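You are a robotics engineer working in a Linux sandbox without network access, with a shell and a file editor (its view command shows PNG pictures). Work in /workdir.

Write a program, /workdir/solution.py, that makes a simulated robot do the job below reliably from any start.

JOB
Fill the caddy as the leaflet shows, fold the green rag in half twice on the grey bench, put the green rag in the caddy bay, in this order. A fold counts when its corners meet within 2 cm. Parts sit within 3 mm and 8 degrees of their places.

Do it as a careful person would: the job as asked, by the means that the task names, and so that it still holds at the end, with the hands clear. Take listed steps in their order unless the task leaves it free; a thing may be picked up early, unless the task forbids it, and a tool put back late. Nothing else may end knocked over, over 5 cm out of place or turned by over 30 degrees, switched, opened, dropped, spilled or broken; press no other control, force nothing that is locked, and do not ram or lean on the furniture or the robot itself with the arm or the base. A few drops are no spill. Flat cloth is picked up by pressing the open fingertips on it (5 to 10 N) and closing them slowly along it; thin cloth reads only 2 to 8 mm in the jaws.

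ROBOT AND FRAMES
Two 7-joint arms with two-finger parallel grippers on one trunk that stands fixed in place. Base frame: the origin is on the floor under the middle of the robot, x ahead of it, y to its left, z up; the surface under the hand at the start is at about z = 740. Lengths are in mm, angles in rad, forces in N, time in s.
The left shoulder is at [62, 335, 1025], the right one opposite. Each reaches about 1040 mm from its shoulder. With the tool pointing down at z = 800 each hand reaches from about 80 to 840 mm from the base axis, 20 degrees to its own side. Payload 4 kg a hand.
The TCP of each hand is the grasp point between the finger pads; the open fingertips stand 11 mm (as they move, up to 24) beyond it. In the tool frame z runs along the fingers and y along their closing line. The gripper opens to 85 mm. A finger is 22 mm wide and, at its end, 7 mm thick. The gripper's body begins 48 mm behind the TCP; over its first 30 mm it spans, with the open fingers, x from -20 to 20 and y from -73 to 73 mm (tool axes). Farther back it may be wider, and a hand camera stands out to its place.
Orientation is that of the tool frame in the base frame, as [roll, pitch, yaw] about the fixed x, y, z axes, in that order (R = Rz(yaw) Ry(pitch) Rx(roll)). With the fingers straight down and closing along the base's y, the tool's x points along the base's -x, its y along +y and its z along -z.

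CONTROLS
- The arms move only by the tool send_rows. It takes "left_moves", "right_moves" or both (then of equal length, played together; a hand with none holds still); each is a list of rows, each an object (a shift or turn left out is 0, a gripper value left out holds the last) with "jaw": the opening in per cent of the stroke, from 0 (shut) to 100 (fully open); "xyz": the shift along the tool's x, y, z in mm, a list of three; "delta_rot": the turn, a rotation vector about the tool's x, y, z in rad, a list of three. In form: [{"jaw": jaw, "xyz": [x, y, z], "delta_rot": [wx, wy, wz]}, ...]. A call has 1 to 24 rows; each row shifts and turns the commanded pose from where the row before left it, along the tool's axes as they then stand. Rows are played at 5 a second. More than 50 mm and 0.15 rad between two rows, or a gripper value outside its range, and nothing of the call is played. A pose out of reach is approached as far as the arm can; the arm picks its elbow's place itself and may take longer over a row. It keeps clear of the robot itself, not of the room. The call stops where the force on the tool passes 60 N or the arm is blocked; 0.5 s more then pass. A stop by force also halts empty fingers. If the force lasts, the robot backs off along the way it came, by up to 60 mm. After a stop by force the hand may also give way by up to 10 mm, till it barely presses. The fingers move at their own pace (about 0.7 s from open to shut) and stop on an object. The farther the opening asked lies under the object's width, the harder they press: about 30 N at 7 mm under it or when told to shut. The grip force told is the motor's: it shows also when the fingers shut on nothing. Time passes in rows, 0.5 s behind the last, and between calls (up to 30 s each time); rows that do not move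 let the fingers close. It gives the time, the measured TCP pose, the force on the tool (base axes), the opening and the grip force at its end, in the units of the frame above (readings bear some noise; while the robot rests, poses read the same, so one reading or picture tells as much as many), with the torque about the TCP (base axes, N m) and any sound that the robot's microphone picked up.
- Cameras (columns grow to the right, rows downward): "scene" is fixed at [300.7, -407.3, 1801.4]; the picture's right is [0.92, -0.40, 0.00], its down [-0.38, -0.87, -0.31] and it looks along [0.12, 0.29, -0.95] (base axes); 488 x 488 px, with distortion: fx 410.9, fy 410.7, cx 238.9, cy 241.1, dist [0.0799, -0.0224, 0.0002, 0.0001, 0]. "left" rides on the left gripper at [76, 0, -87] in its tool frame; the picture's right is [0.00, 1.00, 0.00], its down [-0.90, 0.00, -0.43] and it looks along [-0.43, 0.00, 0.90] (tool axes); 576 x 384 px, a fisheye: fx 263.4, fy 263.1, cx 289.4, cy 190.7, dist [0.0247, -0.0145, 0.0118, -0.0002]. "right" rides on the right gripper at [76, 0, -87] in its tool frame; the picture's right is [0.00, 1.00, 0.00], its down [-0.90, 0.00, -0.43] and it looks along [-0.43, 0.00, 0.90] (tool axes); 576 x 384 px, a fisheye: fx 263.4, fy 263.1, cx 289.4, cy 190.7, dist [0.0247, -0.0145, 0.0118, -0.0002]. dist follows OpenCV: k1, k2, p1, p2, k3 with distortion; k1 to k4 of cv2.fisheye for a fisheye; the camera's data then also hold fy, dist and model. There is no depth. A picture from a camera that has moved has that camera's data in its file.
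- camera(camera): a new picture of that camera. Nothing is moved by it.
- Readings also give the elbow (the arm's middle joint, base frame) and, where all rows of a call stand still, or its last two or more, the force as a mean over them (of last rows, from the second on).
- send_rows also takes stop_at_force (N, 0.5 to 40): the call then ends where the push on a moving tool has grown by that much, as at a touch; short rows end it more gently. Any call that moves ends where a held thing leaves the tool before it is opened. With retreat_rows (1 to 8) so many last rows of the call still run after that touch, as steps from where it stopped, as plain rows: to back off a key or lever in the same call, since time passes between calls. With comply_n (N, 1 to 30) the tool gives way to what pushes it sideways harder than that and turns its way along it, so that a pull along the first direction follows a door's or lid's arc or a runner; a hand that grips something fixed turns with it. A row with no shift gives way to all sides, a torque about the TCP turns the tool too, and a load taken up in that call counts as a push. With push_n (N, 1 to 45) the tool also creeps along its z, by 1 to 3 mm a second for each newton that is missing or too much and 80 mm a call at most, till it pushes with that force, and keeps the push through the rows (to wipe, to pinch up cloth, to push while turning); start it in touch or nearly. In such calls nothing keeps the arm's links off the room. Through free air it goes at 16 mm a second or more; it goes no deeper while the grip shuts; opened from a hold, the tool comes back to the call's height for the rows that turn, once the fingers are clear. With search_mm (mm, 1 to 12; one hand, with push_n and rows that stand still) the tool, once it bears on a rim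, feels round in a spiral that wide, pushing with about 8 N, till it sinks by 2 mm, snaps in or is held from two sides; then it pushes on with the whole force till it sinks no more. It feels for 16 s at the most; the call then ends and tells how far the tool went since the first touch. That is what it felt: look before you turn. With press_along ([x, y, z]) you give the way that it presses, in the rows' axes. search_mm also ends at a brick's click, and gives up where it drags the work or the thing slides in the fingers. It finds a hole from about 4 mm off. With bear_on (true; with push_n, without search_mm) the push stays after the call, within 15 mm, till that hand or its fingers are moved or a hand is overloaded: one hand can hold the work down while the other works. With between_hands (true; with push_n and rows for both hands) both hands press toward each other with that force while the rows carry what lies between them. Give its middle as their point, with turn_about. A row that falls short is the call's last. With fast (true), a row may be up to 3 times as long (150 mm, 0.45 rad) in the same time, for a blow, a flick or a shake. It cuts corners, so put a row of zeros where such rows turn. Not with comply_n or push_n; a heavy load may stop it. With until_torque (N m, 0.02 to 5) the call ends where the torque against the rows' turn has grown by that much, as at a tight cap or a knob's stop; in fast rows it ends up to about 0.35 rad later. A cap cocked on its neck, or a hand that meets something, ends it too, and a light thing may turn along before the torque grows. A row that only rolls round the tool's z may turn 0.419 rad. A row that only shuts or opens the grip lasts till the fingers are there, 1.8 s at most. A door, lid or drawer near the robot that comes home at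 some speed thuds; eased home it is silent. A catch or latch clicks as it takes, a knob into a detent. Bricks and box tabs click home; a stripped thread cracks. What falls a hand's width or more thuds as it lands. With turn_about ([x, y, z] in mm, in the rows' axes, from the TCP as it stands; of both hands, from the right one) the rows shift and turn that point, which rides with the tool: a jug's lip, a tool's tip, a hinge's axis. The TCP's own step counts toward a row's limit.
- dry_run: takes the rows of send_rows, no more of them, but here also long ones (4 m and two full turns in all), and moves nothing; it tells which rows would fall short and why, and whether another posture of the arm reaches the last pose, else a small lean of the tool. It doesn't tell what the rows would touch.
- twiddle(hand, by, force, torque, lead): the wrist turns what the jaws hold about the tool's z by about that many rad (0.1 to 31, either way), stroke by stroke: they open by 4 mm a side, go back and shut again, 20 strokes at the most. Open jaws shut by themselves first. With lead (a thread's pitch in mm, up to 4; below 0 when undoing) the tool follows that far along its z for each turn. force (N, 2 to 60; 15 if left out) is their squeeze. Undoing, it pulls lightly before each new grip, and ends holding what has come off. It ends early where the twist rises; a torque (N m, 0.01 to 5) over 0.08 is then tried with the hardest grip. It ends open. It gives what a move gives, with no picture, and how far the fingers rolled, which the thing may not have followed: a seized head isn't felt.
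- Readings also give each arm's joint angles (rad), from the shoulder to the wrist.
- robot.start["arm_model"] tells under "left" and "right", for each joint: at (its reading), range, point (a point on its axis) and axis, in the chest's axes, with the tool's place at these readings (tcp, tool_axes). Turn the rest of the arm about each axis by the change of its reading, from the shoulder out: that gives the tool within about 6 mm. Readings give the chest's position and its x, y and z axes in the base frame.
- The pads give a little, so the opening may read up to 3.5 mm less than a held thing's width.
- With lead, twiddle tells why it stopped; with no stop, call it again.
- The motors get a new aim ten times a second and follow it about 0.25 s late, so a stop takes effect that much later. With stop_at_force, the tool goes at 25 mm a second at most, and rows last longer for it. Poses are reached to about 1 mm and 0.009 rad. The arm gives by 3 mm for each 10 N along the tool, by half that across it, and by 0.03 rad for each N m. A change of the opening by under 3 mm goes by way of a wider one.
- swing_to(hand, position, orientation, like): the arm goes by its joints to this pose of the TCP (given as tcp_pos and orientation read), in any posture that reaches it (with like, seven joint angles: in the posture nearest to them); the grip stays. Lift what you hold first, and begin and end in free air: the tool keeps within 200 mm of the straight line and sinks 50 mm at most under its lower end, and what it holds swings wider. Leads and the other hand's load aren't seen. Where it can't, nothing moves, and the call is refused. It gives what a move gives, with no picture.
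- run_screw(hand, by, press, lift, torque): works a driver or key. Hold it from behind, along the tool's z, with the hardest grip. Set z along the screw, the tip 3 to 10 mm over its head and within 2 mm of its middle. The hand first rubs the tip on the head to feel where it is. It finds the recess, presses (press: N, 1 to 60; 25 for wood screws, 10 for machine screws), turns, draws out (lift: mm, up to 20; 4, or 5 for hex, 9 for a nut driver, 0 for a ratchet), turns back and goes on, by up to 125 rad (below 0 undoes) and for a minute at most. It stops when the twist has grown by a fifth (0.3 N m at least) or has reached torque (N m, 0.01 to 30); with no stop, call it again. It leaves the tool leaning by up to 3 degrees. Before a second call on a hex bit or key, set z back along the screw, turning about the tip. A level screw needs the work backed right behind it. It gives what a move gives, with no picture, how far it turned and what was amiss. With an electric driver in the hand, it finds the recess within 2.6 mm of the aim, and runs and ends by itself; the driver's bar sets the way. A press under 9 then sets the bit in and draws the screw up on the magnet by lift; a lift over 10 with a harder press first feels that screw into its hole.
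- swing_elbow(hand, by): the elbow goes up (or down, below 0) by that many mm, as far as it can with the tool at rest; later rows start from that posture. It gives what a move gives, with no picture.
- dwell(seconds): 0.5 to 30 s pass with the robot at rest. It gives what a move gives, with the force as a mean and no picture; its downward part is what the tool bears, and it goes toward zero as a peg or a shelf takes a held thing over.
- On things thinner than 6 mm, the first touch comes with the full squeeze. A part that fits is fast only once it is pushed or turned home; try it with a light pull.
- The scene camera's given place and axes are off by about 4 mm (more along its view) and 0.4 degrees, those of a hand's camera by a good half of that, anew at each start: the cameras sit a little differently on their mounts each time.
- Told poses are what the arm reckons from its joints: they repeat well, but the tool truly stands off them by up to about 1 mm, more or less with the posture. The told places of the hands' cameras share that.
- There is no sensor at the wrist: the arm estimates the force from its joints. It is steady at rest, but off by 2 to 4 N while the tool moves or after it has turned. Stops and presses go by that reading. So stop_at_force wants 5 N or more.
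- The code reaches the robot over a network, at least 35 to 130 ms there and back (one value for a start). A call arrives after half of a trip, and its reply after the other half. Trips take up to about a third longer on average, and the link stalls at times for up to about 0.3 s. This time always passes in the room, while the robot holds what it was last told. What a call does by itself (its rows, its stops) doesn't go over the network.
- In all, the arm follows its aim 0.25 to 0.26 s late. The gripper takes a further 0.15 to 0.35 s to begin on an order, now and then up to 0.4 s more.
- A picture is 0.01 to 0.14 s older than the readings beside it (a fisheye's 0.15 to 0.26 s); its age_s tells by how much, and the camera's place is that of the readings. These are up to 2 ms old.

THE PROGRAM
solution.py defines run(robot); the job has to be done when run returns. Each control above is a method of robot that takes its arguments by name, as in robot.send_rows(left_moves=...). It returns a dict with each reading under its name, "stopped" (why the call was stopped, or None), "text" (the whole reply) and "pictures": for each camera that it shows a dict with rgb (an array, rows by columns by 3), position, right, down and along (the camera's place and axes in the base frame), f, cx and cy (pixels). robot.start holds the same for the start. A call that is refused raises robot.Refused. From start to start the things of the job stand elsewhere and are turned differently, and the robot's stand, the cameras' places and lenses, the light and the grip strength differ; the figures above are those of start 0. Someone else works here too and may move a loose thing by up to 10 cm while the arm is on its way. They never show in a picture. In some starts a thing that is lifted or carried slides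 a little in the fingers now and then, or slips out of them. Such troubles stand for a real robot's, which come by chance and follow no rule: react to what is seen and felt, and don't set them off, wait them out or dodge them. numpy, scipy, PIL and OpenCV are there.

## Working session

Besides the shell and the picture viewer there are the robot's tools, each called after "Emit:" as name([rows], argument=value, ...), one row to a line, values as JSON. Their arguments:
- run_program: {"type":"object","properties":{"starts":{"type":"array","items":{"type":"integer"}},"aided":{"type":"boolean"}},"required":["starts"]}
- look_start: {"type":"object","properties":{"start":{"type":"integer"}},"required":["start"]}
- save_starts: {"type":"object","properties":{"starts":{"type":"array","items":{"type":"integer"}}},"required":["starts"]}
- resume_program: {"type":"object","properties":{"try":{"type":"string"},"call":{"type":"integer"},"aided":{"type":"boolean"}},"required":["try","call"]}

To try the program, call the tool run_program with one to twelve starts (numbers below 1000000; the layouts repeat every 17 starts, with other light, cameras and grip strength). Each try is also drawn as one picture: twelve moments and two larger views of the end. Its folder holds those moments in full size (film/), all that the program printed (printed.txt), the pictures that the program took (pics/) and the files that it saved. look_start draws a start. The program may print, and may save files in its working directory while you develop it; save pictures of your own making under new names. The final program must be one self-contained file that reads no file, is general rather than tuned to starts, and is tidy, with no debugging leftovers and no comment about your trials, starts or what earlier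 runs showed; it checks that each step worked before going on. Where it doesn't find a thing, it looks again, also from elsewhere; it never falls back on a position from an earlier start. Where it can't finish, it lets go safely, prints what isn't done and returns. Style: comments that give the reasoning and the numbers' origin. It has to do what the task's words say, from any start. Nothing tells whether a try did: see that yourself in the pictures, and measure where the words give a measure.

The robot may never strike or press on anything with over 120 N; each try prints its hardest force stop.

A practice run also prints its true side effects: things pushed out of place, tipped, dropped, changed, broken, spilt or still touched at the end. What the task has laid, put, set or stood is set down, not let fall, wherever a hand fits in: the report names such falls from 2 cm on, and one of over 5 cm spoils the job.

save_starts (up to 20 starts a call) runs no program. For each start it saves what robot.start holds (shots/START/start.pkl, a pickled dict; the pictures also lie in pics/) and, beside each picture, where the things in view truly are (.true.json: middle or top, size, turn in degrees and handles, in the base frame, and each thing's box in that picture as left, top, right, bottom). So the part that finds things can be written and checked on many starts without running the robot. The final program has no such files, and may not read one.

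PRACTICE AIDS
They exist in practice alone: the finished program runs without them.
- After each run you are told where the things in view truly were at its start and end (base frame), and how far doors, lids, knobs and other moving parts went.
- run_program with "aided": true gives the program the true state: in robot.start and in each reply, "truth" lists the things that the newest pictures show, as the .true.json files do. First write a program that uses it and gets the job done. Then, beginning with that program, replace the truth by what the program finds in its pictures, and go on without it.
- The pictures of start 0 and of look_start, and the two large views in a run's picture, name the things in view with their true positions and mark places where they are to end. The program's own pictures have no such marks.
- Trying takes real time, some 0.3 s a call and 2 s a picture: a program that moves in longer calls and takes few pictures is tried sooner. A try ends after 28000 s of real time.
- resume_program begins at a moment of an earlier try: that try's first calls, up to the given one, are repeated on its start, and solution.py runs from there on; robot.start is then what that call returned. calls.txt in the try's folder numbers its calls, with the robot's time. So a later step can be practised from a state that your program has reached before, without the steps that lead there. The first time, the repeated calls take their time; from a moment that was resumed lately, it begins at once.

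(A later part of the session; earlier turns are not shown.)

```bash
cd /workdir/dev; cat p50_rag.py
```

```text
# ---------------------------------------------------------- seeing the rag

# The rag's print: six cells a side, each a green field and then a pale line, so
# that one of any two opposite edges ends in a pale hem.
RAG, CELL, LINE = 297.0, 49.5, 7.0


def tints(view):
    """Log ratios green/red and green/blue, zero on grey things, and log brightness."""
    rgb = cv2.GaussianBlur(view.rgb.astype(np.float32), (0, 0), 0.7) + 6
    red, green, blue = np.moveaxis(np.log(rgb), 2, 0)
    a, b = green - red, green - blue
    grey = (np.abs(a) < 0.22) & (np.abs(b) < 0.25) & (rgb[..., 1] > 60)
    return a - np.median(a[grey]), b - np.median(b[grey]), green


class Corner:
    """One of the rag's own corners, with its edges ahead and back along the outline."""

    def __init__(self, p, ahead, back):
        self.p, self.ahead, self.back = p, ahead, back


class Sheet:
    """The rag as one picture shows it, mapped onto the surface under it."""

    def __init__(self, view, z=BENCH + 2):
        self.view, self.z = view, z
        a, b, brightness = tints(view)
        self.green, self.pale = np.minimum(a, b), b + brightness / 2
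        origin = np.array([100.0, -600.0, z])
        x, y = np.meshgrid(np.arange(900.0), np.arange(1400.0), indexing="ij")
        green = self.read(self.green, origin + np.dstack([x, y, 0 * x]))
        core = cv2.erode((green > 0.14).astype(np.uint8), np.ones((9, 9))) > 0
        if core.sum() < 800:
            raise Trouble("the rag is not in view")
        self.level = float(np.median(green[core]))
        mask = cv2.morphologyEx((green > 0.45 * self.level).astype(np.uint8), cv2.MORPH_OPEN,
                                np.ones((3, 3)))
        mask = cv2.morphologyEx(mask, cv2.MORPH_CLOSE,  # bridges the pale lines
                                cv2.getStructuringElement(cv2.MORPH_ELLIPSE, (21, 21)))
        line = max(cv2.findContours(mask, cv2.RETR_EXTERNAL, cv2.CHAIN_APPROX_NONE)[0],
                   key=cv2.contourArea)
        self.area = cv2.contourArea(line)
        self.origin, self.mask = origin, cv2.drawContours(0 * mask, [line], 0, 1, -1)
        rows, columns = np.nonzero(self.mask[::2, ::2])
        self.points = origin + 2.0 * np.column_stack([rows, columns, 0 * rows])
        self.middle = self.points.mean(0)
        ring = ndimage.gaussian_filter1d(line[:, 0, ::-1].astype(float), 1.5, axis=0, mode="wrap")
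        if cv2.contourArea(ring.astype(np.float32), True) < 0:
            ring = ring[::-1]
        ring = np.vstack([ring, ring[:1]])
        run = np.append(0, np.cumsum(np.linalg.norm(np.diff(ring, axis=0), axis=1)))
        at = np.arange(0, run[-1], 2.0)  # anticlockwise, a point every 2 mm
        self.outline = origin + np.column_stack([np.interp(at, run, ring[:, 0]),
                                                 np.interp(at, run, ring[:, 1]), 0 * at])

    @property
    def cut_off(self):
        """Whether it runs out of the picture or under a hand."""
        beyond = self.outline + 0.08 * (self.outline - self.middle)
        return (self.read(self.view.clear, beyond) < 0.5).mean() > 0.06

    def read(self, image, points):
        return sample(image, self.view.project(points))

    def profile(self, image, p, u, steps, half_width):
        """Values at p + steps * u, as the median over a band across u."""
        across = np.arange(-half_width, half_width + 1, 2.0)[:, None, None] * np.cross(UP, u)
        return np.median(self.read(image, p + np.asarray(steps)[:, None] * u + across), axis=0)

    def along(self, i):
        return self.outline[np.asarray(i) % len(self.outline)]

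    def end(self, u):
        """The farthest point along u, and the way into the cloth from there."""
        p = self.outline[np.argmax(self.outline @ u)]
        near = self.points[np.linalg.norm(self.points - p, axis=1) < 55]
        return p, unit(near.mean(0) - p)

    def corners(self):
        """Square bends of the outline where the print starts as it does at an edge."""
        def edge(i, j):
            points = self.along(np.arange(i, j, np.sign(j - i)))
            _, spread, axes = np.linalg.svd(points - points.mean(0), full_matrices=False)
            way = axes[0] * np.sign(axes[0] @ (points[-1] - points[0]))
            return points.mean(0), way, spread[1] / np.sqrt(len(points))

        def cell(p, u, v):
            g = self.profile(self.green, p + 22 * u, v, np.arange(64.0), 15)
            return (min(g[6:35].min(), g[55:].max()) - g[39:52].min()) / max(np.median(g[6:35]), 0.05)

        i = np.arange(len(self.outline))
        a, b = self.along(i + 12) - self.outline, self.along(i - 12) - self.outline
        inner = np.arctan2(np.cross(a, b)[:, 2], (a * b).sum(1)) % (2 * np.pi)
        found = []
        for k in i[(inner == ndimage.minimum_filter1d(inner, 15, mode="wrap")) & (inner < 2.1)]:
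            (p, u, bent_u), (q, v, bent_v) = edge(k + 3, k + 26), edge(k - 3, k - 26)
            if abs(u @ v) > 0.35 or max(bent_u, bent_v) > 2.2:
                continue
            p = p + u * np.linalg.solve(np.column_stack([u, -v])[:2], (q - p)[:2])[0]
            if min(cell(p, u, v), cell(p, v, u)) > 0.35 and norm(p - self.outline[k]) < 9:
                found.append(Corner(p, u, v))
        return found

    def covers(self, points):
        return sample(self.mask, (np.asarray(points) - self.origin)[..., 1::-1]) > 0

    def runs(self):
        """Stretches of the outline that follow a thread, as (first, last) index.

        There the pale lines meet the outline squarely and a cell apart.
        """
        count = len(self.outline)
        i = np.arange(count)
        tangent = self.along(i + 8) - self.along(i - 8)
        tangent /= np.linalg.norm(tangent, axis=1)[:, None]
        depth = np.arange(5, 34, 4.0)[:, None]
        bands = np.array([self.read(self.green, self.outline[:, None] + depth * way[:, None])
                          for way in np.cross(UP, tangent) + np.multiply.outer([0, -0.17, 0.17], tangent)])
        pale, field = bands.max(2).min(0), np.median(bands[0], axis=1)
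        beside = np.minimum(np.roll(field, 7), np.roll(field, -7))
        lines = i[(pale == ndimage.minimum_filter1d(pale, 21, mode="wrap")) & (pale < 0.72 * beside)
                  & (beside > 0.6 * self.level)]

        def linked(a, b):
            chord = self.along(b) - self.along(a)
            return (abs(norm(chord) - CELL) < 9 and (b - a) % count < 32
                    and min(unit(chord) @ tangent[a], unit(chord) @ tangent[b]) > 0.95)

        def reach(a, step):
            beyond = self.along(a + step * np.arange(26)) - self.along(a)
            straight = np.abs(np.cross(beyond, tangent[a % count])[:, 2]) < 4 + np.arange(26) / 8
            return a + step * (np.argmin(np.append(straight, False)) - 1)

        links = {a: b for a, b in zip(lines, np.roll(lines, -1)) if linked(a, b)}
        found = []
        for first in set(links) - set(links.values()):
            last = first
            while last in links:
                last = links[last]
            found.append((reach(first, -1), reach(first + (last - first) % count, 1)))
        return found

    def inset(self, i, step, ridge):
        """The first place from outline point i on where a pinch has both fingers on the cloth."""
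        inward = np.cross(UP, ridge)
        fingers = np.array([way * 26 * inward + x * ridge for way in (-1, 1) for x in (-8, 8)])
        for k in range(9, 40):
            p = self.along(i + step * k) + 32 * inward
            if self.covers(p + fingers).all():
                return p
        return None

    def pale_line(self, p, u, within=9):
        """The middle of the pale line that crosses the way u near p, or None."""
        steps = np.arange(-within - 6, within + 6.1, 0.5)
        g = ndimage.gaussian_filter1d(self.profile(self.green, p, u, steps, 14), 3)
        k = int(np.argmin(g))
        if abs(steps[k]) > within or g[k] > 0.72 * min(g[:k].max(), g[k:].max()):
            return None
        return p + steps[k] * u

    def border(self, p, u, half_width=14):
        """Where the green ends on the way u from p, a point within 40 mm of that edge."""
        steps = np.arange(-40, 40, 0.5)
        g = self.profile(self.green, p, u, steps, half_width)
        green = np.nonzero(g > 0.62 * self.level)[0]
        if not len(green):
            raise Trouble("the rag's edge is not where its outline is")
        return p + steps[green.max()] * u

    def near_corner(self, guess, out, n):
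        """The green's corner near a guess, where an end facing `out` meets the edge facing -n."""
        p, q = self.border(guess + 35 * n, out, 24), self.border(guess - 35 * out, -n, 24)
        return p + n * ((q - p) @ n)

    def rim(self, p, u):
        """Where the cloth ends on the way u from p: a pale hem may lie outside the green.

        The hem is 0.2 paler than the ground beyond it; blur carries 2 mm past any edge.
        """
        border, steps = self.border(p, u, 12), np.arange(0, 20, 0.5)
        pale = self.profile(self.pale, border, u, steps, 12)
        return border + (steps[np.argmax(pale < pale[-8:].mean() + 0.08)] - 2) * u

    def hemmed(self, a, b):
        """Whether the edge that runs anticlockwise from a to b ends in a pale hem."""
        out = np.cross(unit(b - a), UP)
        widths = [(self.rim(p, out) - self.border(p, out, 12)) @ out for p in np.linspace(a, b, 14)[2:-2]]
        return np.median(widths) > 0.6 * LINE

    def breadth(self, p, u):
        """How broad the folded cloth is along u through p, a point midway."""
        return float((self.rim(p + RAG / 4 * u, u) - self.rim(p - RAG / 4 * u, -u)) @ u)

    def rectangle(self):
        """Middle, long axis, the two side lengths and the share of it that is green."""
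        middle, size, angle = cv2.minAreaRect(self.outline[:, :2].astype(np.float32))
        axis = heading(np.radians(angle) + (np.pi / 2 if size[1] > size[0] else 0))
        return at_height(middle, self.z), axis, max(size), min(size), self.area / np.prod(size)

    def midline(self, first, last):
        """Ends of the middle line that runs beside a stretch of the outline.

        None unless that is a whole free edge and the cloth is flat to well beyond
        the line: full width, square corners and the printed lines at their pitch.
        """
        if last - first < 125:
            return None
        edge = self.along(np.arange(first + 8, last - 7))
        e = unit(edge[-20:].mean(0) - edge[:20].mean(0))
        n = np.cross(UP, e)
        local = (self.points - edge.mean(0)) @ np.column_stack([e, n])
        low, high = np.percentile(local[(local[:, 1] > 20) & (local[:, 1] < 200), 0], [0.5, 99.5])
        covered = ((local > [low, 0]) & (local < [high, 220])).all(1).sum() * 4 / ((high - low) * 220)
        if abs(high - low - (RAG - LINE)) > 13 or covered < 0.93:
            return None
        a, b = (edge.mean(0) + x * e for x in (low, high))
        hem = self.hemmed(a, b)
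        ends = []
        for corner, out in ((a, -e), (b, e)):
            cut = ((self.near_corner(corner, out, n) - self.outline) @ unit(out - n)).min()
            p = self.border(corner - 27 * out, -n) - LINE / 2 * n
            # Neither a corner that is tucked under nor a deep far flap would drop open.
            if cut > 5 or not self.covers([p + 235 * n]).all():
                return None
            for _ in range(3):
                p = self.pale_line(p + CELL * n, n, 6)
                if p is None:
                    return None
            # The middle is one border of the third line: the one away from the hem.
            ends.append(self.rim(p + 20 * n, out) - n * (20 + (LINE if hem else -LINE) / 2))
        return ends if abs(norm(ends[1] - ends[0]) - RAG) < 16 else None


# -------------------------------------------------------- handling the rag

class Hold:
    """A pinch at a point: the fingertips slide and raise a pleat along `ridge`."""

    WIDTH = 48.0

    def __init__(self, hand, p, ridge, tilt=np.zeros(3)):
        self.hand, self.p = hand, p
        side = angle_of(ridge)
        self.side = side + np.pi * (abs(wrap(side - hand.bearing(p))) > 2.5)
        self.leaning = {"along": self.side, "tilt": tilt}

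        def place(R):  # a leaning fingertip touches with a corner, 11 mm off its middle
            return p + 4 * UP - R @ [-11 * np.clip(R[2, 0] / 0.15, -1, 1), 0, finger_length(self.WIDTH)]

        self.down = Goal(*hand.least_lean(place, self.side, **self.leaning), speed=60)

    def approach(self, height):
        return [self.hand.tip_at(self.p + height * UP, self.side, jaw=self.WIDTH, tilt=self.leaning["tilt"]),
                self.hand.tip_at(self.p + 30 * UP, self.side, **self.leaning), self.down]


class RagWork:
    """Spreads the rag, folds it twice and lays it in the bay."""

    PLEAT = 24.0  # half of a pinch's opening stands between the pads
    # So far the cloth juts over the bench's side to be gripped. In a crease the inner
    # layers end a centimetre short of the outer ones, so a crease must jut farther.
    JUT, CREASE_JUT = 24.0, 33.0
    INSET = 23.0  # from the cloth's side to the middle of a pad that is wholly on it
    # Jaw readings: a layer squeezes to 1.1 mm, and a pleat or a folded edge has two.
    HELD, FIRM, PLAIN = 1.4, 1.8, 2.7
    BUNCH = 15.0  # thrice what four layers read: such a wad works loose
    GROUND = ("bench", "bay", "next table")

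    def __init__(self, rig, site):
        self.rig, self.site = rig, site
        self.left, self.right = rig.hands
        self.rounds = 0  # counts the fresh beginnings, so that each differs from the last
        self.tries = 0  # how often it may yet be hung from its near edge
        self.doubled = ()  # the hands that last found a flap under their end of that edge

    # The free part of the bench: left of the caddy, and not too near the left shoulder.
    near = property(lambda self: max(self.site.front + 35, 330))
    low = property(lambda self: self.site.caddy.left)
    high = property(lambda self: self.site.left)
    mid = property(lambda self: min(self.low + 235, (self.low + self.high) / 2 + 5))
    # In front of the bench, where cloth can hang; the robot's own stand ends at x = 165.
    brink = property(lambda self: max(self.site.front - 45, 178))

    # -- moves

    def look_down(self, hand, x, y, distance, side=0.0, z=BENCH + 2):
        for aside in (0, 50, 100):  # the right hand gives way to the left arm
            goal = hand.aim(np.array([x, y - aside, BENCH]), distance, side)
            with contextlib.suppress(Blocked):
                try:
                    hand.go(hand.shifted(UP * max(900 - hand.tip[2], 0), jaw=60), goal)
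                except Blocked:
                    hand.travel(goal, jaw=60)
                return Sheet(hand.look(), z)
        raise Trouble(f"the {hand.name} hand cannot look at the rag")

    def make_room(self, room):
        """The right hand waits high up, so far right of the caddy's left end."""
< truncated lines 305-542 >
...hand near the trailing corner, those well off the diagonal first."""
        tip, inward = sheet.end(-way)
        for (deep, wide), sign, turned in itertools.product(
                ((80, 42), (70, 34), (58, 24), (45, 12), (32, 0)), (1, -1), (0, -0.5, 0.5)):
            p = tip + deep * inward + sign * wide * np.cross(inward, UP)
            ridge = heading(angle_of(way) + turned)
            if not wide or sheet.covers(p + np.outer([-28, 28], np.cross(UP, ridge))).all():
                yield [(self.right, p, ridge)]

    def apex(self, sheet):
        """Choices for the right hand at the corner that has trailed from the left hand's."""
        tip, inward = sheet.end(-AHEAD)
        edge = unit((self.left.tip - tip) * [1, 1, 0])
        place = tip + 22 * edge + 30 * np.cross(edge, UP) * np.sign(np.cross(edge, UP) @ inward)
        for angle, lean in ((0, 0), (0.4, 0), (0.8, 0.3), (1.3, 0.3)):
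            ridge = turn(UP * angle) @ edge
            yield [(self.right, place, ridge, toward(ridge, lean))]

    def open_up(self, sheet):
        """Get two neighbouring corners into the hands and lay the rag down from them.

        Whatever hangs lowest is a corner, and it trails last when the rag is laid
        down. So hanging it from anywhere yields a corner for the left hand. Hung
        taut between that and a place beside the opposite corner, the rag makes two
        flaps of unequal length; the longer one's tip is a neighbouring corner.
        """
        left, right = self.left, self.right
        choices = self.ends(sheet)
        if sheet.middle[1] < self.low + 60:
            self.make_room(600)
        for _ in range(4):
            way = self.draw_out(choices)
            sheet = self.look_down(right, *(left.tip - 250 * way)[:2], 400, 0.6)
            if (left.tip - sheet.end(-way)[0]) @ way > RAG - 32:  # else it is still tangled
                break
            self.make_room(170)
            self.let_go(left)
            choices = itertools.chain(self.tail(sheet, way), self.ends(sheet))
        else:
            return
        if self.take(self.beside_tail(sheet, way)):
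            self.lay_out()
            if norm(left.tip - right.tip) > RAG - 55:  # else both hands are on one edge already
                self.let_go(right)
                if self.take(self.apex(self.look_down(right, self.near + 130, right.tip[1] + 60, 360, 0.6))):
                    self.lay_out()
        self.let_go(*[hand for hand in self.rig.hands if hand.width < 20])

    @staticmethod
    def near_runs(sheet):
        """The outline's straight stretches that face the robot, the longest first."""
        for first, last in sorted(sheet.runs(), key=lambda run: run[0] - run[1]):
            e = unit(sheet.along(last) - sheet.along(first))
            if e[1] < -0.6:
                yield first, last, e

    def edge_holds(self, sheet):
        """Choices of pinches at both ends of the near edge, clear of a flap along its side."""
        for first, last, e in self.near_runs(sheet):
            a, b = sheet.inset(first, 1, e), sheet.inset(last, -1, e)
            if last - first > 80 and a is not None and b is not None:
                a, b = a + 60 * e * (self.left in self.doubled), b - 60 * e * (self.right in self.doubled)
                yield from self.across(a, b)
                yield from self.across(a, b, LEFT)  # leaning along y, the right hand reaches farther

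    def middle_holds(self, sheet):
        """Choices of pinches at both ends of the middle line, if the cloth is flat."""
        for first, last, e in self.near_runs(sheet):
            ends = sheet.midline(first, last)
            if ends:
                yield from self.across(ends[0] + self.INSET * e, ends[1] - self.INSET * e)

    def spread(self):
        """Work the rag flat, till the hands hold its middle line.

        Once it is open, some tries are spent on hanging it from the edge that
        has trailed: each lets the folds along the other edge drop out.
        """
        while self.rig.readings["clock"] < PATIENCE:
            sheet = self.find()
            if self.take(self.middle_holds(sheet)):
                return
            self.tries -= 1
            if self.tries >= 0 and self.take(self.edge_holds(sheet)):
                self.doubled = [hand for hand in self.rig.hands if hand.width > self.PLAIN]
                self.lay_out()
                self.let_go(self.left, self.right)
            else:
                self.rounds, self.tries, self.doubled = self.rounds + 1, 5, ()
                self.open_up(sheet)
        raise Trouble("the rag could not be spread")

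    # -- folding

    def fold_once(self):
        """Lift the flat cloth by its middle line: the halves hang side by side."""
        self.tries, hang = 0, RAG / 2 - self.PLEAT
        self.lay_out(hang, self.site.front + 55 + hang, self.high + self.JUT - self.INSET)
        self.let_go(self.left, self.right, sweep=2 * UP + 40 * AHEAD, width=26)

    def half(self):
        """The once-folded rag: sheet, middle, and the way along the crease."""
        sheet = self.see(self.site.front + 130, self.high - 100, 300, room=600)
        middle, axis, long, short, filled = sheet.rectangle()
        e = axis * np.sign(axis[1])
        if not (RAG - 35 < long < RAG + 10 and RAG / 2 - 16 < short < RAG / 2 + 11 and filled > 0.87):
            raise Trouble(f"the first fold came out {long:.0f} by {short:.0f} mm")
        # The crease's round takes 3.5 mm. Corners miss by twice what the breadth is off beyond that.
        if any(abs(sheet.breadth(middle + y * e, np.cross(e, UP)) - (RAG / 2 - 3.5)) > 5.5 for y in (-120, 0, 95)):
            raise Trouble("the first fold's corners do not meet")
        return sheet, middle, e

    def slanted(self, point, way, slant, askew=0.0, slack=0.0, jaw=None, speed=90):
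        """The goal that brings the tip of the left hand's lower pad to a point.

        The wrist is tipped by `slant` along a way, and by `askew` in the plane of
        the pads. If the arm cannot take that, the latter may be `slack` off.
        """
        width = jaw or 0.0
        for more in sorted(np.arange(-slack, slack + 0.01, 0.03), key=abs):
            R = join_pose(toward(-way, slant), angle_of(way) - np.pi / 2) @ turn([0, askew + more, 0])
            p = point - R @ [0, -width / 2, finger_length(width)]
            if self.left.ease(p, R) > 0.04 + 0.04 * bool(slack):
                return Goal(p, R, jaw, speed)
        raise Blocked(f"the left hand cannot reach {np.round(point)}")

    def take_overhang(self, edge, out, askew=0.0):
        """Grip the cloth that juts over the bench at `edge`, one finger from below; gives the slant.

        On the bench a fingertip rides over the lowest layer; here it gets under all.
        The fingers lie as level as the arm allows, or the upper one drags the top layer along.
        """
        left, jut = self.left, (edge[1] - self.high) / out[1]
        origin = at_height(edge + (11 * np.sin(askew) - jut) * out, BENCH)  # a pad is 22 mm wide
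        under = -45  # the lower pad then passes beneath an edge that droops

        def goal(y, z, slant, slack, speed=50, jaw=80):
            return self.slanted(origin + y * out + z * UP, out, slant, askew, slack, jaw, speed)

        left.raise_elbow()
        for slant, slack in [(slant, 0.0) for slant in np.arange(1.45, 0.9, -0.05)] + [(0.9, 0.9)]:
            with contextlib.suppress(Blocked):
                approach = [goal(jut + 24, 170, 0.9, 0.9, 200), goal(jut + 24, 30, slant, 0.9, 200),
                            goal(jut + 24, under, slant, 0.9, 100)]
                closing = [goal(7, under, slant, slack)]
                closing += [goal(5, 2, slant, slack, jaw=jaw) for jaw in np.linspace(80, 0, 11)]
                self.rig.rows({left: approach + closing}, ["bench"])
                left.go(*approach)
                break
        else:
            raise Trouble("the hand cannot get at the rag's end")
        left.go(*closing, touching=["bench"])
        left.grip(0)
        if not self.HELD < left.width < self.BUNCH:
            raise Trouble(f"the grip on the rag's end reads {left.width:.1f} mm")
        return slant

    def fold_again(self):
        """Carry the half's left end over onto the right one; gives that end and the way from it.

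        It is first drawn out so far that the new crease comes to jut over the
        bench's side: only there can all four layers be gripped as they lie.
        """
        left = self.left
        sheet, middle, e = self.half()
        n = np.cross(e, UP)  # from the free edges to the crease
        free, taken = (sheet.near_corner(middle + way * RAG / 2 * e - RAG / 4 * n, way * e, n) for way in (-1, 1))
        hemmed, end = sheet.hemmed(free + 25 * n, free + 135 * n), sheet.rim(free + 48 * n, -e)
        # Held 48 mm from the free edges, their corners are too short to flop over.
        self.take_overhang(end + RAG * e, e)
        across, length = (left.tip - taken) @ n, (left.tip - end) @ e
        origin = at_height(left.tip + e * (self.high - left.tip[1]) / e[1], BENCH)

        def at(x, y, z, slant):
            return self.slanted(origin + x * n + y * e + z * UP, e, slant, slack=0.9)

        drawn = length - RAG / 2 + self.CREASE_JUT  # cloth between the bench's side and the fingers
        left.go(at(0, 15, 35, 0.7), at(0, 0.7 * drawn, 0.66 * drawn, 0.3), at(0, self.CREASE_JUT + 28, 120, 0.1),
                at(0, self.CREASE_JUT, 120, 0.0), touching=["bench"])
        sheet = Sheet(left.look())
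        free = sheet.near_corner(origin + (drawn - length) * e - across * n, -e, n)
        end = sheet.rim(free + 48 * n, -e)
        origin = at_height(end, BENCH) + (across - 48) * n + (RAG - length) * e
        # The far corner hangs and lands first. Coming down from its side unrolls it.
        left.go(at(16, 88, 100, -0.3), at(30, 40, 62, -0.8), at(21, 14, 40, -0.9), at(-1, 8, 32, -0.9),
                at(-1, 3, 17, -0.9), touching=["bench"])
        self.slip_off(left)
        sheet = self.see(self.site.front + 130, self.high - 50, 280, room=600, z=BENCH + 5)
        # The top layer's first line tells where that layer ends, whatever lies under it.
        line = sheet.pale_line(end - 20 * n + (CELL - LINE / 2 + LINE * (not hemmed) + 6) * e, e, 13)
        breadth = max(sheet.breadth(end + (RAG / 4 - 48) * n + y * e, n) for y in (25, 70))
        self.measures = (line if line is None else (line - end) @ e - 46 - LINE * (not hemmed), breadth)
        if line is None or breadth > RAG / 2 + 12:
            raise Trouble("the second fold's corners do not meet")
        return sheet.border(end + (RAG / 4 - 48) * n, -e, 40), e

    def fold(self):
        self.spread()
        self.fold_once()
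        return self.fold_again()

    # -- stowing

    def bay_path(self, hang, askews=(0.2, 0.3, 0.1, 0.0, 0.4, 0.5)):
        """Down behind the bay's wall, over it and across the bay, the rag trailing: way, askew and goals.

        The hand keeps one attitude, as each turn in the cloth's plane skews the layers.
        """
        caddy = self.site.caddy
        ways = sorted((heading(caddy.yaw + k * np.pi / 2) for k in (1, -1)), key=lambda u: -u @ heading(0.4))
        stops = [(-160, hang + 45), (-160, hang + 12), (-85, hang + 5), (-40, hang - 22), (15, 48),
                 (hang - RAG / 4 - 14, 15)]
        for slack, way, askew in itertools.product((0.0, 0.9), ways, askews):
            with contextlib.suppress(Blocked):
                goals = [self.slanted(caddy.bay + x * way + z * UP, way, 0.0, askew, slack) for x, z in stops]
                if min(self.rig.gap({self.left: self.left.balls(goal.p, goal.R, 32, laden=False)}, ["bay"])[0]
                       for goal in goals) > 3:
                    return way, askew, goals
        raise Trouble("the hand does not fit into the bay")

    def carry(self, hang, askew):
        """Bring the hanging rag before the bay, and see that the caddy is still there."""
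        left, site, waiting = self.left, self.site, Goal(self.left.p, self.left.R)
        left.load = np.array([(x, 0, Hand.SHUT + hang - 22, 22) for x in range(-60, 61, 30)], float)
        try:
            left.travel(self.bay_path(hang, [askew])[2][0])
            if not site.track_caddy(left.look()):
                left.travel(waiting)
                site.find_caddy()
                self.make_room(600)
                left.travel(self.bay_path(hang, [askew])[2][0])
        finally:
            left.load = np.empty((0, 4))

    def stow(self, end, out):
        """Take the folded rag by its last crease and lay it in the bay; gives the way it was drawn."""
        left = self.left
        askew = self.bay_path(RAG / 2 - self.CREASE_JUT)[1]
        # The crease droops, and so seems nearer in a picture than it is.
        slant = self.take_overhang(end + RAG / 2 * out, out, askew)
        hang = (left.tip - end) @ out
        # It is reared up about its free end, so that it stays over the bench if it slips.
        foot = left.tip - hang * out
        left.go(*[self.slanted(foot + (hang + 12 * rise) * (np.cos(rise) * out + np.sin(rise) * UP), out,
                               min(1.5 - rise, slant), askew, 0.9) for rise in (0.4, 0.8, 1.2, 1.5)],
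                touching=["bench"])
        if not self.FIRM < left.width < self.BUNCH / 2:
            raise Trouble("the rag is slipping")
        left.go(left.shifted(60 * UP, 120))
        self.carry(hang, askew)
        way, _, goals = self.bay_path(hang, [askew])
        left.go(*goals, touching=["bay"])
        self.let_go(left, sweep=36 * way + 24 * UP)
        return way

    def check_stowed(self, way):
        """See that the rag lies flat in the bay and that no layer stands out from under the top one."""
        caddy, n = self.site.caddy, np.cross(way, UP)
        sheet = Sheet(self.left.view(caddy.bay, 270, (0.0, -0.7, 0.7)), caddy.bay[2] + 5)
        middle, _, long, short, filled = sheet.rectangle()
        self.measures = (long, short, filled)
        if not caddy.covers(sheet.outline, 4).all():
            raise Trouble("the rag is not all in the bay")
        if not (short > RAG / 2 - 18 and long < RAG / 2 + 13 and filled > 0.86):
            raise Trouble(f"in the bay the rag measures {long:.0f} by {short:.0f} mm")
        end = sheet.border(middle - RAG / 4 * way - 48 * n, -way)
        line = sheet.pale_line(end + 54 * way, way, 14)
        lengthwise = np.inf if line is None else (line - end) @ way - (CELL - LINE / 2)
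        sideways = max(sheet.breadth(middle - y * way, n) for y in (30, 50)) - (RAG / 2 - LINE)
        self.measures += (lengthwise, sideways)
        if np.hypot(max(lengthwise, 0), max(sideways, 0)) > 16:  # a pale hem may hide 4 mm more
            raise Trouble("in the bay the rag's corners do not meet")

    def fold_and_stow(self):
        self.check_stowed(self.stow(*self.fold()))
```

```bash
cd /workdir/dev; sed -n 300,548p p50_rag.py
```

```text
                return Sheet(hand.look(), z)
        raise Trouble(f"the {hand.name} hand cannot look at the rag")

    def make_room(self, room):
        """The right hand waits high up, so far right of the caddy's left end."""
        right = self.right
        aside = right.tip_at(np.array([self.near + 60, max(self.low - room, -520), 1050]), 0.6, jaw=60)
        if norm(right.p - aside.p) > 20:
            try:
                right.go(right.shifted(UP * max(930 - right.tip[2], 0) - 20 * LEFT), aside)
            except Blocked:
                self.site.retreat()
                right.travel(aside)

    def see(self, x, y, distance, room=170, z=BENCH + 2):
        self.make_room(room)
        return self.look_down(self.left, x, y, distance, z=z)

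    def find(self):
        """A picture of the whole rag, wherever it has come to lie."""
        front = self.site.front
        for x, y in ((self.near + 155, self.mid), self.site.caddy.t[:2], (front + 420, self.mid),
                     (front + 400, self.high + 60)):
            with contextlib.suppress(Trouble):
                sheet = self.see(x, y, 510, 170 + max(self.mid - y, 0))
                if sheet.cut_off:
                    x, y = sheet.middle[:2]
                    with contextlib.suppress(Trouble):
                        sheet = self.see(max(x, self.near + 60), y, 510, 170 + max(self.mid - y, 0))
                return sheet
        raise Trouble("the rag is nowhere to be seen")

    def holds(self, choice):
        """Holds for (hand, place, ridge, tilt), on the bench or in the bay; raises Blocked if unfit."""
        holds = []
        for hand, p, *way in choice:
            on_table = p[0] > self.site.front + 275 and p[1] < self.high + 150
            if p[0] < self.site.front + 25 or (p[1] > self.high - 25 and not on_table):
                raise Blocked("there is no bench under the fingers")
            holds.append(Hold(hand, at_height(p, BENCH + Caddy.FLOOR * self.site.caddy.covers(p)), *way))
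        return holds

    def approach(self, holds):
        height = 220 if max(hold.hand.tip[2] for hold in holds) > BENCH + 120 else 45
        return self.rig.rows({hold.hand: hold.approach(height) for hold in holds}, self.GROUND)

    def pinch(self, holds, push):
        """Close on the cloth and lift it a little."""
        rig, hands = self.rig, [hold.hand for hold in holds]
        stopped = rig.send(self.approach(holds))
        if stopped:
            raise Trouble(stopped)
        closing = [{"jaw": 100 * width / Hand.STROKE} for width in (*np.linspace(Hold.WIDTH, 0, 9), 0)]
        rig.send(dict.fromkeys(hands, closing[:1] * 3), push_n=push)
        rig.send(dict.fromkeys(hands, closing), push_n=push)
        rig.send(rig.rows({hand: [hand.shifted(18 * UP, 70)] for hand in hands}, list(self.site.solids)))
        rig.send(dict.fromkeys(hands, [{"jaw": 0}]))

    def take(self, choices, firm=HELD):
        """Pinch at the first choice that the hands can reach; tells whether there was one.

        A miss is tried again with more push, within the 5 to 10 N that the task tells.
        """
        for choice in choices:
            with contextlib.suppress(Blocked):
                holds = self.holds(choice)
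                self.approach(holds)
                break
        else:
            return False
        self.pinch(holds, 6.5)
        for hold, push in itertools.product(holds, (8, 9.5)):
            if hold.hand.width < firm:
                hold.hand.grip(Hold.WIDTH)
                self.pinch([hold], push)
        if min(hold.hand.width for hold in holds) < firm:
            raise Trouble("the fingers missed the cloth")
        return True

    def let_go(self, *hands, sweep=2 * UP, width=32):
        """Open and rise; a sweep first tips a standing crease over."""
        self.rig.send({hand: [{"jaw": 100 * width / Hand.STROKE}] for hand in hands})
        self.rig.go({hand: [hand.shifted(sweep, 80), hand.shifted(sweep + 70 * UP)] for hand in hands},
                    touching=self.GROUND)

    def slip_off(self, hand):
        """Open a little and draw a slanted hand back from under the cloth."""
        hand.grip(13)
        back = -40 * hand.R[:, 2]
        hand.go(hand.shifted(back, 50), hand.shifted(back + 60 * UP), touching=self.GROUND)

    @staticmethod
    def apart(span):
        """The lean that keeps the hands' bodies clear of each other at a span."""
        return float(np.interp(span, [90, 220], [0.45, 0.0]))

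    def across(self, a, b, ridge=None):
        """The choice, if any, of pinches for both hands at two points, the pleats on their line unless told.

        The left arm can reach over the right one, but not the other way round.
        """
        a, b = sorted((a, b), key=lambda p: -p @ heading(1.0))
        e, lean = unit(a - b), self.apart(norm(a - b))
        if e @ heading(1.0) > 0.2 and norm(a - b) > 90:
            e = e if ridge is None else ridge
            yield (self.left, a, e, toward(-e, lean)), (self.right, b, e, toward(e, lean))

    def abreast(self, span, *places):
        """Both hands, `span` apart across the robot, with their middle through (x, y, height, speed).

        From where they stand they wheel round their middle, so the span is kept.
        """
        left, right = self.left, self.right
        stops = [(np.array([x, y, BENCH + z]), np.pi / 2, speed) for x, y, z, speed in places]
        middle, angle = (left.tip + right.tip) / 2, angle_of(left.tip - right.tip)
        for t in np.linspace(1, 0, int(abs(angle - np.pi / 2) / 0.4) + 2)[1:-1]:
            stops.insert(0, (middle + t * (stops[-len(places)][0] - middle),
                             angle + t * (np.pi / 2 - angle), places[0][3]))
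        self.rig.go({hand: [hand.tip_at(p + way * span / 2 * heading(side), side, speed,
                                        tilt=toward(-way * heading(side), self.apart(span)))
                            for p, side, speed in stops]
                     for hand, way in ((left, 1), (right, -1))}, touching=self.GROUND)

    def lane(self, span):
        """The y at which two hands so far apart work clear of the caddy."""
        return max(self.mid, self.low + 50 + span / 2)

    def lay_out(self, hang=245.0, end=None, left_at=None):
        """Lift what both hands hold, draw it taut and lay it down trailing, the hands at x = `end`.

        Cloth that lands on the bench gets its lower edge rolled under. So it is
        let down in front of the bench and drawn up over the edge, which combs it flat.
        """
        rig, left, right, front = self.rig, self.left, self.right, self.site.front
        span = max(norm(left.tip - right.tip) - 10, 88)
        rig.go({hand: [hand.shifted(70 * UP, 150)] for hand in rig.hands}, touching=self.GROUND)
        self.abreast(span, (self.near + 50, self.lane(span), hang + 55, 200))
        pull = [{"xyz": (left.R.T @ LEFT * 10).tolist()}] * int((430 - span) / 10 + 1)
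        taut = rig.send({left: pull}, stop_at_force=5.5)
        span = max(norm(left.tip - right.tip) - 7, 88)
        if not taut or min(left.width, right.width) < 0.6:
            raise Trouble("the rag slipped")
        last = self.lane(span) if left_at is None else left_at - span / 2
        # Where the bench stands close, the left arm's foot is in the right hand's way.
        for x, y in itertools.product(self.brink + np.array([0, 25, 90]), np.linspace(last, self.low + 40 + span / 2, 5)):
            with contextlib.suppress(Blocked):
                return self.abreast(span, (x, y, hang + 40, 180), (x, y, hang + 25, 25), (x, y, max(hang - 130, 65), 180),
                                    (x + 90, y + (last - y) / 3, 55, 160), (end or self.near + 275, last, 13, 160))
        raise Trouble("the hands find no way to lay the rag down")

    def recover(self):
        """Set down whatever the hands hold, on the free part of the bench, and lift them clear."""
        left, right = self.left, self.right
        aloft = [hand for hand in (right, left) if 0.5 < hand.width < self.BUNCH and hand.tip[2] > BENCH + 40]
        if len(aloft) == 2:
            with contextlib.suppress(Trouble):
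                span = max(norm(left.tip - right.tip) - 10, 88)
                self.abreast(span, (self.near + 230, self.lane(span), 20, 150))
                aloft = []
        for hand in self.rig.hands:
            if hand not in aloft[-1:]:
                hand.grip(36)
        for hand in aloft[-1:]:
            with contextlib.suppress(Trouble):
                self.site.retreat(but=hand)
                down = np.array([self.near + 200, self.mid, BENCH + 30])
                hand.travel(hand.tip_at(down + [-120, 0, 300], hand.bearing(down)))
                hand.go(hand.tip_at(down, speed=150))
            hand.grip(36)
        self.site.retreat()

    # -- clearing the caddy

    def pull_clear(self):
        """Lift the heap away if it lies against the caddy, which is held down: a tip may be caught on it."""
        left, right, caddy = self.left, self.right, self.site.caddy
        sheet = self.find()
        gaps = caddy.gap(sheet.points)
        if gaps.min() > 10:
            return
        contact, pin = sheet.points[gaps < gaps.min() + 10].mean(0), caddy.point(10, 0, Caddy.FLOOR)
        places = sheet.points[gaps > 35 + 15 * (self.rounds % 3)][::40]
        places = places[np.argsort(np.linalg.norm(places - contact, axis=1))]
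        self.rounds += 1
        right.travel(right.tip_at(pin + 45 * UP, right.bearing(pin)), jaw=0)
        right.go(right.tip_at(pin + UP, speed=50), touching=["bay"])
        self.rig.send({right: [{}] * 5}, push_n=22, bear_on=True)
        if not self.take([(left, p, heading(np.pi / 2 - turned))] for p in places for turned in (0, 0.8)):
            raise Trouble("the hand finds no place to take the rag")
        far = np.array([self.near + 200, self.high - 110, BENCH])
        left.go(left.tip_at(at_height(left.tip, BENCH + 150), speed=70),
                left.tip_at(at_height(left.tip, BENCH + 380)), touching=self.GROUND)
        left.go(left.tip_at((left.tip + far) / 2 + 90 * UP), left.tip_at(far + 25 * UP), touching=self.GROUND)
        self.let_go(left)
        right.go(right.shifted(100 * UP), touching=["bay"])
        self.site.retreat()

    # -- spreading

    def ends(self, sheet):
        """Choices for one pinch of the left hand: corners first, then ends, then anywhere."""
        turns = 2.4 * (self.rounds + np.arange(8))  # the golden angle spreads them evenly
        ends = [(c.p, unit(c.ahead + c.back)) for c in sheet.corners()][self.rounds % 3:]
        for p, inward in ends + [sheet.end(heading(angle)) for angle in turns]:
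            yield [(self.left, p + 32 * inward, -inward)]
        for p, angle in zip(np.random.default_rng(self.rounds).permutation(sheet.points), np.arange(60)):
            yield [(self.left, p, heading(angle))]

    def draw_out(self, choices):
        """Hang the rag from the left hand and draw it over the bench's front edge.

        Gives the way in which it was drawn; the hand still holds.
        """
        left, front = self.left, self.site.front
        if not self.take(choices, self.FIRM):
            raise Trouble("the hand finds no place to take the rag")
        # The rag hangs up to 390 mm long; the narrower the bench, the more it is drawn ahead.
        aside = min(335, self.high - self.low - 100)
        run = np.array([max(np.sqrt(450 ** 2 - aside ** 2), self.near + 250 - front), aside, 0])
        edge, brink = (np.array([x, self.low + 60, BENCH]) for x in (front, self.brink))
        over, side = np.array([self.near + 110, self.mid, 960]), angle_of(run)
        if left.tip[1] < self.low + 20:  # it must not be dragged through the caddy
            over[2] = BENCH + 420
            lift = [left.shifted(60 * UP, 100), left.tip_at(at_height(left.tip, over[2]))]
        else:
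            lift = [left.shifted(30 * UP + 30 * unit(over - left.tip), 100)]
        left.go(*lift, left.tip_at(over), touching=self.GROUND)
        left.raise_elbow()  # else it flips over where the hand passes close to the shoulder
        left.go(left.tip_at(edge + [110, 40, 400], side))
        if left.width < self.HELD:  # past the edge, a rag that creeps out would fall to the floor
            raise Trouble("the rag is slipping")
        left.go(left.tip_at(brink + 390 * UP, side), left.tip_at(brink + 150 * UP, side, 240),
                left.tip_at(edge + 0.25 * run + 80 * UP, side), left.tip_at(edge + run + 25 * UP, side))
        return unit(run)

    def tail(self, sheet, way):
        """Choices for the left hand at the end that has trailed."""
        tip, inward = sheet.end(-way)
        for angle in (0, 0.6, -0.6, np.pi):
            yield [(self.left, tip + 32 * inward, turn(UP * angle) @ -inward)]

    def beside_tail(self, sheet, way):
        """Choices for the right hand near the trailing corner, those well off the diagonal first."""
        tip, inward = sheet.end(-way)
        for (deep, wide), sign, turned in itertools.product(
                ((80, 42), (70, 34), (58, 24), (45, 12), (32, 0)), (1, -1), (0, -0.5, 0.5)):
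            p = tip + deep * inward + sign * wide * np.cross(inward, UP)
            ridge = heading(angle_of(way) + turned)
            if not wide or sheet.covers(p + np.outer([-28, 28], np.cross(UP, ridge))).all():
```

```bash
cd /workdir/dev; cat p38_site.py; cat /tmp/bl2.py; ls; cat ed.py
```

```text
# ---------------------------------------------------------------- the site

class Site:
    """The bench and what stands on it, as the hands' cameras find them."""

    def __init__(self, rig):
        self.rig, self.solids = rig, rig.room.solids
        self.parts = [Part(name) for name in SHAPES]
        self.caddy = None
        self.filled = []  # names of the parts that sit in their holes
        # The arms stand on a plate as high as the bench.
        self.solids["robot"] = [Rod(at_height(hand.shoulder, BENCH), UP, 200, 52) for hand in rig.hands]
        self.solids["robot"].append(Box([35, 0, BENCH - 40], [260, 920, 40]))

    def survey(self):
        rig = self.rig
        for hand in rig.hands:
            self.go_home(hand)
        left, right = rig.left.look(), rig.right.look()
        self.find_bench(left, right)
        self.find_caddy(right)
        views = self.overview()
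        self.find_leaflet(views)
        self.calibrate(rig.right, [right] + views)
        self.go_home(rig.right, -450)
        self.calibrate(rig.left, [left])
        self.go_home(rig.left)
        self.find_bench(left, right)

    def go_home(self, hand, y=None):
        """High over the bench's middle, elbow up and the camera facing ahead."""
        y = (300 if hand is self.rig.left else -300) if y is None else y
        hand.travel(hand.tip_at(np.array([450.0, y, 1060.0]), 0.0), jaw=Hand.STROKE)
        q = hand.posture(hand.p, hand.R)
        if q is not None and np.abs(q - hand.q).max() > 0.8:
            self.rig.call("swing_to", hand=hand.name, position=hand.p.tolist(),
                          orientation=hand.read("orientation").tolist(), like=q.tolist())

    def retreat(self, but=None):
        """Bring the hands home from wherever they are; what blocks them is left in short steps."""
        hands = [hand for hand in reversed(self.rig.hands) if hand is not but]
        for _ in range(8):
            for hand in [hand for hand in hands if hand.tip[2] > BENCH + 40]:
                with contextlib.suppress(Trouble):
                    self.go_home(hand)
                    hands.remove(hand)
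            if not hands:
                return
            for hand in hands:
                other = next(other for other in self.rig.hands if other is not hand)
                away, back = unit((hand.p - other.p) * [1, 1, 0]), -hand.R[:, 2]
                for way in (back + away / 3, UP, UP + away, away, unit(hand.shoulder - hand.p)):
                    with contextlib.suppress(Trouble):
                        hand.go(hand.shifted(50 * unit(way), 120), touching=["bench", "bay"])
                        break

    def looks(self, hand, places, distance, sides):
        """Views of places (behind the bench's front, y), as far as the hand can take them."""
        for x, y in places:
            with contextlib.suppress(Blocked):
                yield hand.view(np.array([self.front + x, y, BENCH]), distance, sides)

    def find_bench(self, left, right):
        """Each edge is sought outwards from under the hands."""
        self.front = 440 - bench_edge(left, np.array([440, 80, BENCH]), -AHEAD, 300 * LEFT)
        self.left = 300 + bench_edge(left, np.array([self.front + 15, 300, BENCH]), LEFT, 200 * AHEAD)
        self.wall = -480 - bench_edge(right, np.array([self.front + 15, -480, BENCH]), -LEFT, 280 * AHEAD)
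        # The bench is 830 mm deep; a table as high adjoins it from 245 mm behind its front.
        self.solids.update({
            "bench": [Box([self.front + 415, (self.left + self.wall) / 2, BENCH - 40],
                          [830, self.left - self.wall, 40])],
            "next table": [Box([self.front + 645, self.left + 405, BENCH - 40], [800, 800, 40])],
            "wall": [Box([700, self.wall - 50, 0], [2000, 100, 2500])],
            # Other people's things lie at the back and on that table; the hands keep off both.
            "clutter": [Box([self.front + 665, (self.left + self.wall) / 2, BENCH], [330, self.left - self.wall, 100]),
                        Box([self.front + 670, self.left + 470, BENCH], [700, 600, 40])]})

    def set_caddy(self, R, t):
        self.caddy = Caddy(R, t)
        self.solids.update(self.caddy.solids())
        for part in self.parts:
            if part.name in self.filled:
                part.foot, part.axis = self.caddy.seat(part.name), UP
                self.note(part)

    def find_caddy(self, *views):
        """Find the caddy anywhere on the bench: in the views given, else in new ones.

        The holes tell its ends apart. Once those are known, its outline will do.
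        """
        shape, yaws = Caddy.shape(), np.arange(60) * np.pi / 30
        if self.caddy:
            shape, yaws = Caddy.shape(Caddy.HOLES), self.caddy.yaw + np.arange(-10, 11) * np.pi / 30
        fresh = self.looks(self.rig.right, ((200, -120), (130, -20), (300, -260)), 430, (0.0, 0.7, -0.7))
        for view in itertools.chain(views, fresh):
            seen, R, t = hunt([view], shape, np.array([self.front + 240, -100, 0]), (210, 330), yaws)
            if seen > 0.55:
                return self.set_caddy(R, t)
        raise Trouble("the caddy is not in view")

    def track_caddy(self, view):
        """Follow the caddy's small shifts; tells whether it is still there."""
        _, R, t = settle([view], Caddy.shape(self.filled), self.caddy.R, self.caddy.t)
        there = evidence([view], Caddy.shape(Caddy.HOLES), R, t)[0] > 0.35
        if there:
            self.set_caddy(R, t)
        return there

    def overview(self, sides=(0.0, 0.7, -0.7)):
        """Four views of the bench's right half; the last ones also show the leaflet's foot."""
        y = self.caddy.t[1]
        places = ((110, y - 170), (110, self.wall + 180), (310, self.wall + 180), (340, y - 130))
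        return list(self.looks(self.rig.right, places, 410, sides))

    def find_leaflet(self, views):
        fresh = self.looks(self.rig.right, ((380, -150), (380, -300)), 480, (0.0, 0.7, -0.7))
        for group in itertools.chain([views], ([view] for view in fresh)):
            seen, R, t = hunt(group, leaflet_shape(), np.array([self.front + 400, -200, 0]), (160, 300),
                              np.linspace(-0.7, 0.7, 23))
            if seen > 0.4:
                leaning = R @ axes_along(LEAFLET_UP)
                self.solids["leaflet"] = [Box(t + 20 * leaning[:, 0], [40, 420, 297], leaning),
                                          Box(t + 120 * R[:, 0], [150, 420, 100], R)]
                return
        raise Trouble("the leaflet is not in view")

    def calibrate(self, hand, views):
        """Find how a camera sits on its mount: only then do all its views of the caddy agree.

        The views turn and shift, as turning about one point would leave the camera's roll open.
        """
        for distance, side, y in ((300, -1.4, 40), (220, 1.4, -40)):
            target = self.caddy.point(-100, y, Caddy.DECK)
            views = views + [hand.view(target, distance, hand.bearing(target) + side * np.array([1, 0.6, 0]))]
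        R, t = self.caddy.R, self.caddy.t

        def pose(x):
            for view in views:
                view.remount(x[3:])
            return turn(UP * x[2]) @ R, t + [x[0], x[1], 0]

        # The task tells the mounts' errors: some 2 mm, more along the view, and 0.25 degrees.
        shape = Caddy.shape(self.filled)
        x = fit(views, shape, pose, np.array([10, 10, 0.1, 3, 3, 5, 0.004, 0.004, 0.004]), (7, 5, 3, 2))
        if min(evidence([view], shape, *pose(x))[0] for view in views[-2:]) < 0.4:
            raise Trouble("the caddy has moved between two pictures")
        hand.mount = x[3:]
        self.set_caddy(*pose(x))

    def note(self, part):
        """Enter a part, as it now stands, among the obstacles."""
        self.solids[part.name] = [] if part.foot is None else part.solids()

    def seated(self, part, *views):
        """Whether a part shows in its hole, which leaves it no room to be 3 mm or 8 degrees off."""
        places = [lattice(self.caddy.seat(part.name) + z * UP, 2, 1) for z in (-1.5, 0, 1.5)]
        return search(views, part.shape.sunk(), [np.eye(3)], np.vstack(places), 2)[0] > 0.3

    def spot_parts(self, parts, views, near=None):
        """Find parts in some views; the grey bottle comes last, as its cap is like the others'."""
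        def allowed(points):
            taken = [solid.distance(points) < 6 for name in (*SHAPES, "leaflet")
                     for solid in self.solids.get(name, [])]
            return (((near or self.solids["bench"][0]).distance(points * [1, 1, 0] + BENCH * UP) < 25)
                    & (points[..., 0] < self.front + 560) & ~np.any(taken, axis=0))

        for part in parts:
            self.solids.pop(part.name, None)
        for part in sorted(parts, key=lambda part: part.name == "grey bottle"):
            part.find(views, allowed, self.caddy)
            if part.seen > Part.SEEN:
                self.note(part)

    def find_parts(self):
        """Find all loose parts. Doubtful ones get a closer look, missing ones a look from elsewhere."""
        hand, parts = self.rig.right, [part for part in self.parts if part.name not in self.filled]
        for attempt, sides in enumerate(((0.0, 0.7, -0.7), (1.4, 0.7, 0.0), (-1.4, -0.7, 0.0))):
            views = self.overview(sides)
            if attempt:
                places = ((300, self.caddy.t[1] + 80), (110, self.caddy.t[1] + 80))
                views += self.looks(hand, places, 410, sides)
            elif not self.track_caddy(views[0]):
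                self.find_caddy(*views[:1])
            self.spot_parts(parts, views)
            if "board" not in self.solids:
                self.find_board(views)
            for part in parts:
                if part.foot is not None and part.seen < Part.SURE:
                    place = [part.middle[:2] - [self.front, 0]]
                    close = [view for side in (-1, 1) for view in self.looks(
                        hand, place, 300, hand.bearing(part.foot) + side * np.array([1.2, 0.6, 0]))]
                    self.spot_parts([part], close or views, Rod(at_height(part.middle, BENCH), UP, 1, 55))
            parts = [part for part in parts if part.seen <= Part.SEEN]
            for part in parts:
                part.foot = None
            if not parts:
                return

    def find_board(self, views):
        """The brush starts in a socket near the middle of the bottle board."""
        brush = next(part for part in self.parts if part.name == "brush")
        if brush.seen > Part.SEEN:
            seen, R, t = hunt(views, board_shape(), brush.foot, 15, np.arange(30) * np.pi / 30)
            self.solids["board"] = [Box(t, [190, 130, Part.BOARD], R)] * (seen > 0.4)
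            self.solids["socket"] = [Rod(brush.foot, UP, 18, 10)]

    def free_spots(self, near):
        """Bare places on the bench to set a part down, the nearest first."""
        spots = lattice(np.array([self.front + 280, self.wall + 330, BENCH]), (215, 240), 24)
        others = [solid for name, solids in self.solids.items() if name != "bench" for solid in solids]
        spots = spots[np.min([solid.distance(spots + 5 * UP) for solid in others], axis=0) > 48]
        return spots[np.argsort(np.linalg.norm(spots - near, axis=1))]
exec(open('/tmp/flip.py').read().split("if __name__=='__main__':\n  for d,L,a,b")[0])
exec(open('/workdir/dev/fake.py').read().split("def go(k")[0])
import util
for k,l in enumerate(ns['_LAY']):
    rb=FakeRobot(ns,k,[]); rb.held=3.0; rig=Rig(rb); site=true_site(rig,k); w=RagWork(rig,site); left=w.left
    site.solids["clutter"]=[Box([site.front + 665, (site.left + site.wall) / 2, BENCH], [330, site.left - site.wall, 100]),Box([site.front + 670, site.left + 470, BENCH], [700, 600, 40])]
    for h in rig.hands: site.go_home(h)
    w.make_room(600); F,H=site.front,site.left; out=[]
    site.track_caddy=lambda v: True; left.look=lambda: None
    used=[]; old=w.slanted
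    def sl(point,way,slant,askew=0,*a,**k):
        g=old(point,way,slant,askew,*a,**k); R0=join_pose(toward(-way,slant),angle_of(way)-np.pi/2); used.append((round(float(slant),2),round(float(rotvec_of(R0.T@g.R)[1]),2))); return g
    w.slanted=sl
    try:
        left.travel(left.aim(np.array([F+130,H-100,BENCH]),300,0.0),jaw=60)
        s=w.take_overhang(np.array([F+103,H+24,BENCH]),LEFT,2); out.append(f'first {s:.2f}')
        left.go(*[w.slanted(np.array([F+103,H+y,BENCH+z]),LEFT,t,slack=0.9) for y,z,t in ((15,35,.7),(110,105,.3),(61,120,.1),(33,120,0),(-40,100,-.3),(-90,62,-.8),(-115,17,-.9))],touching=['bench']); out.append([u[1] for u in used[-7:]])
        left.go(left.shifted(100*UP)); left.travel(left.aim(np.array([F+130,H-50,BENCH]),280,0.0),jaw=60)
        oc=w.carry; w.carry=lambda h,a:(out.append(('askew',a,used[-5:])),oc(h,a))
        way=w.stow(np.array([F+128,H-110,BENCH]),LEFT); out.append(way.round(1)[:2])
    except Trouble as e: out.append(('TROUBLE',e))
    print(k,F,H,*out)
arm.py
data.py
dbg.py
dbg_parts.py
dbg_rag.py
ed.py
env.py
fake.py
layouts.py
lg.py
mk.sh
mont.py
old
p10_geom.py
p20_motion.py
p30_sight.py
p35_things.py
p38_site.py
p40_parts.py
p50_060.bak
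p50_061.bak
p50_rag.py
p50_test.py
p60_run.py
r2.py
replay.py
state.py
sum.py
t_clear.py
t_drag.py
t_fold2.py
t_full.py
t_guard.py
t_land.py
t_loop.py
t_parts.py
t_rag.py
t_scoop.py
t_site.py
t_stow.py
t_survey.py
tops.py
util.py
var.py
var.sh
def sub(f,a,b):
    s=open(f).read(); assert s.count(a)==1,(f,a,s.count(a)); open(f,'w').write(s.replace(a,b))
def between(f,a,b,new):
    s=open(f).read(); i=s.index(a); j=s.index(b,i) if b else len(s); open(f,'w').write(s[:i]+new+s[j:])
```

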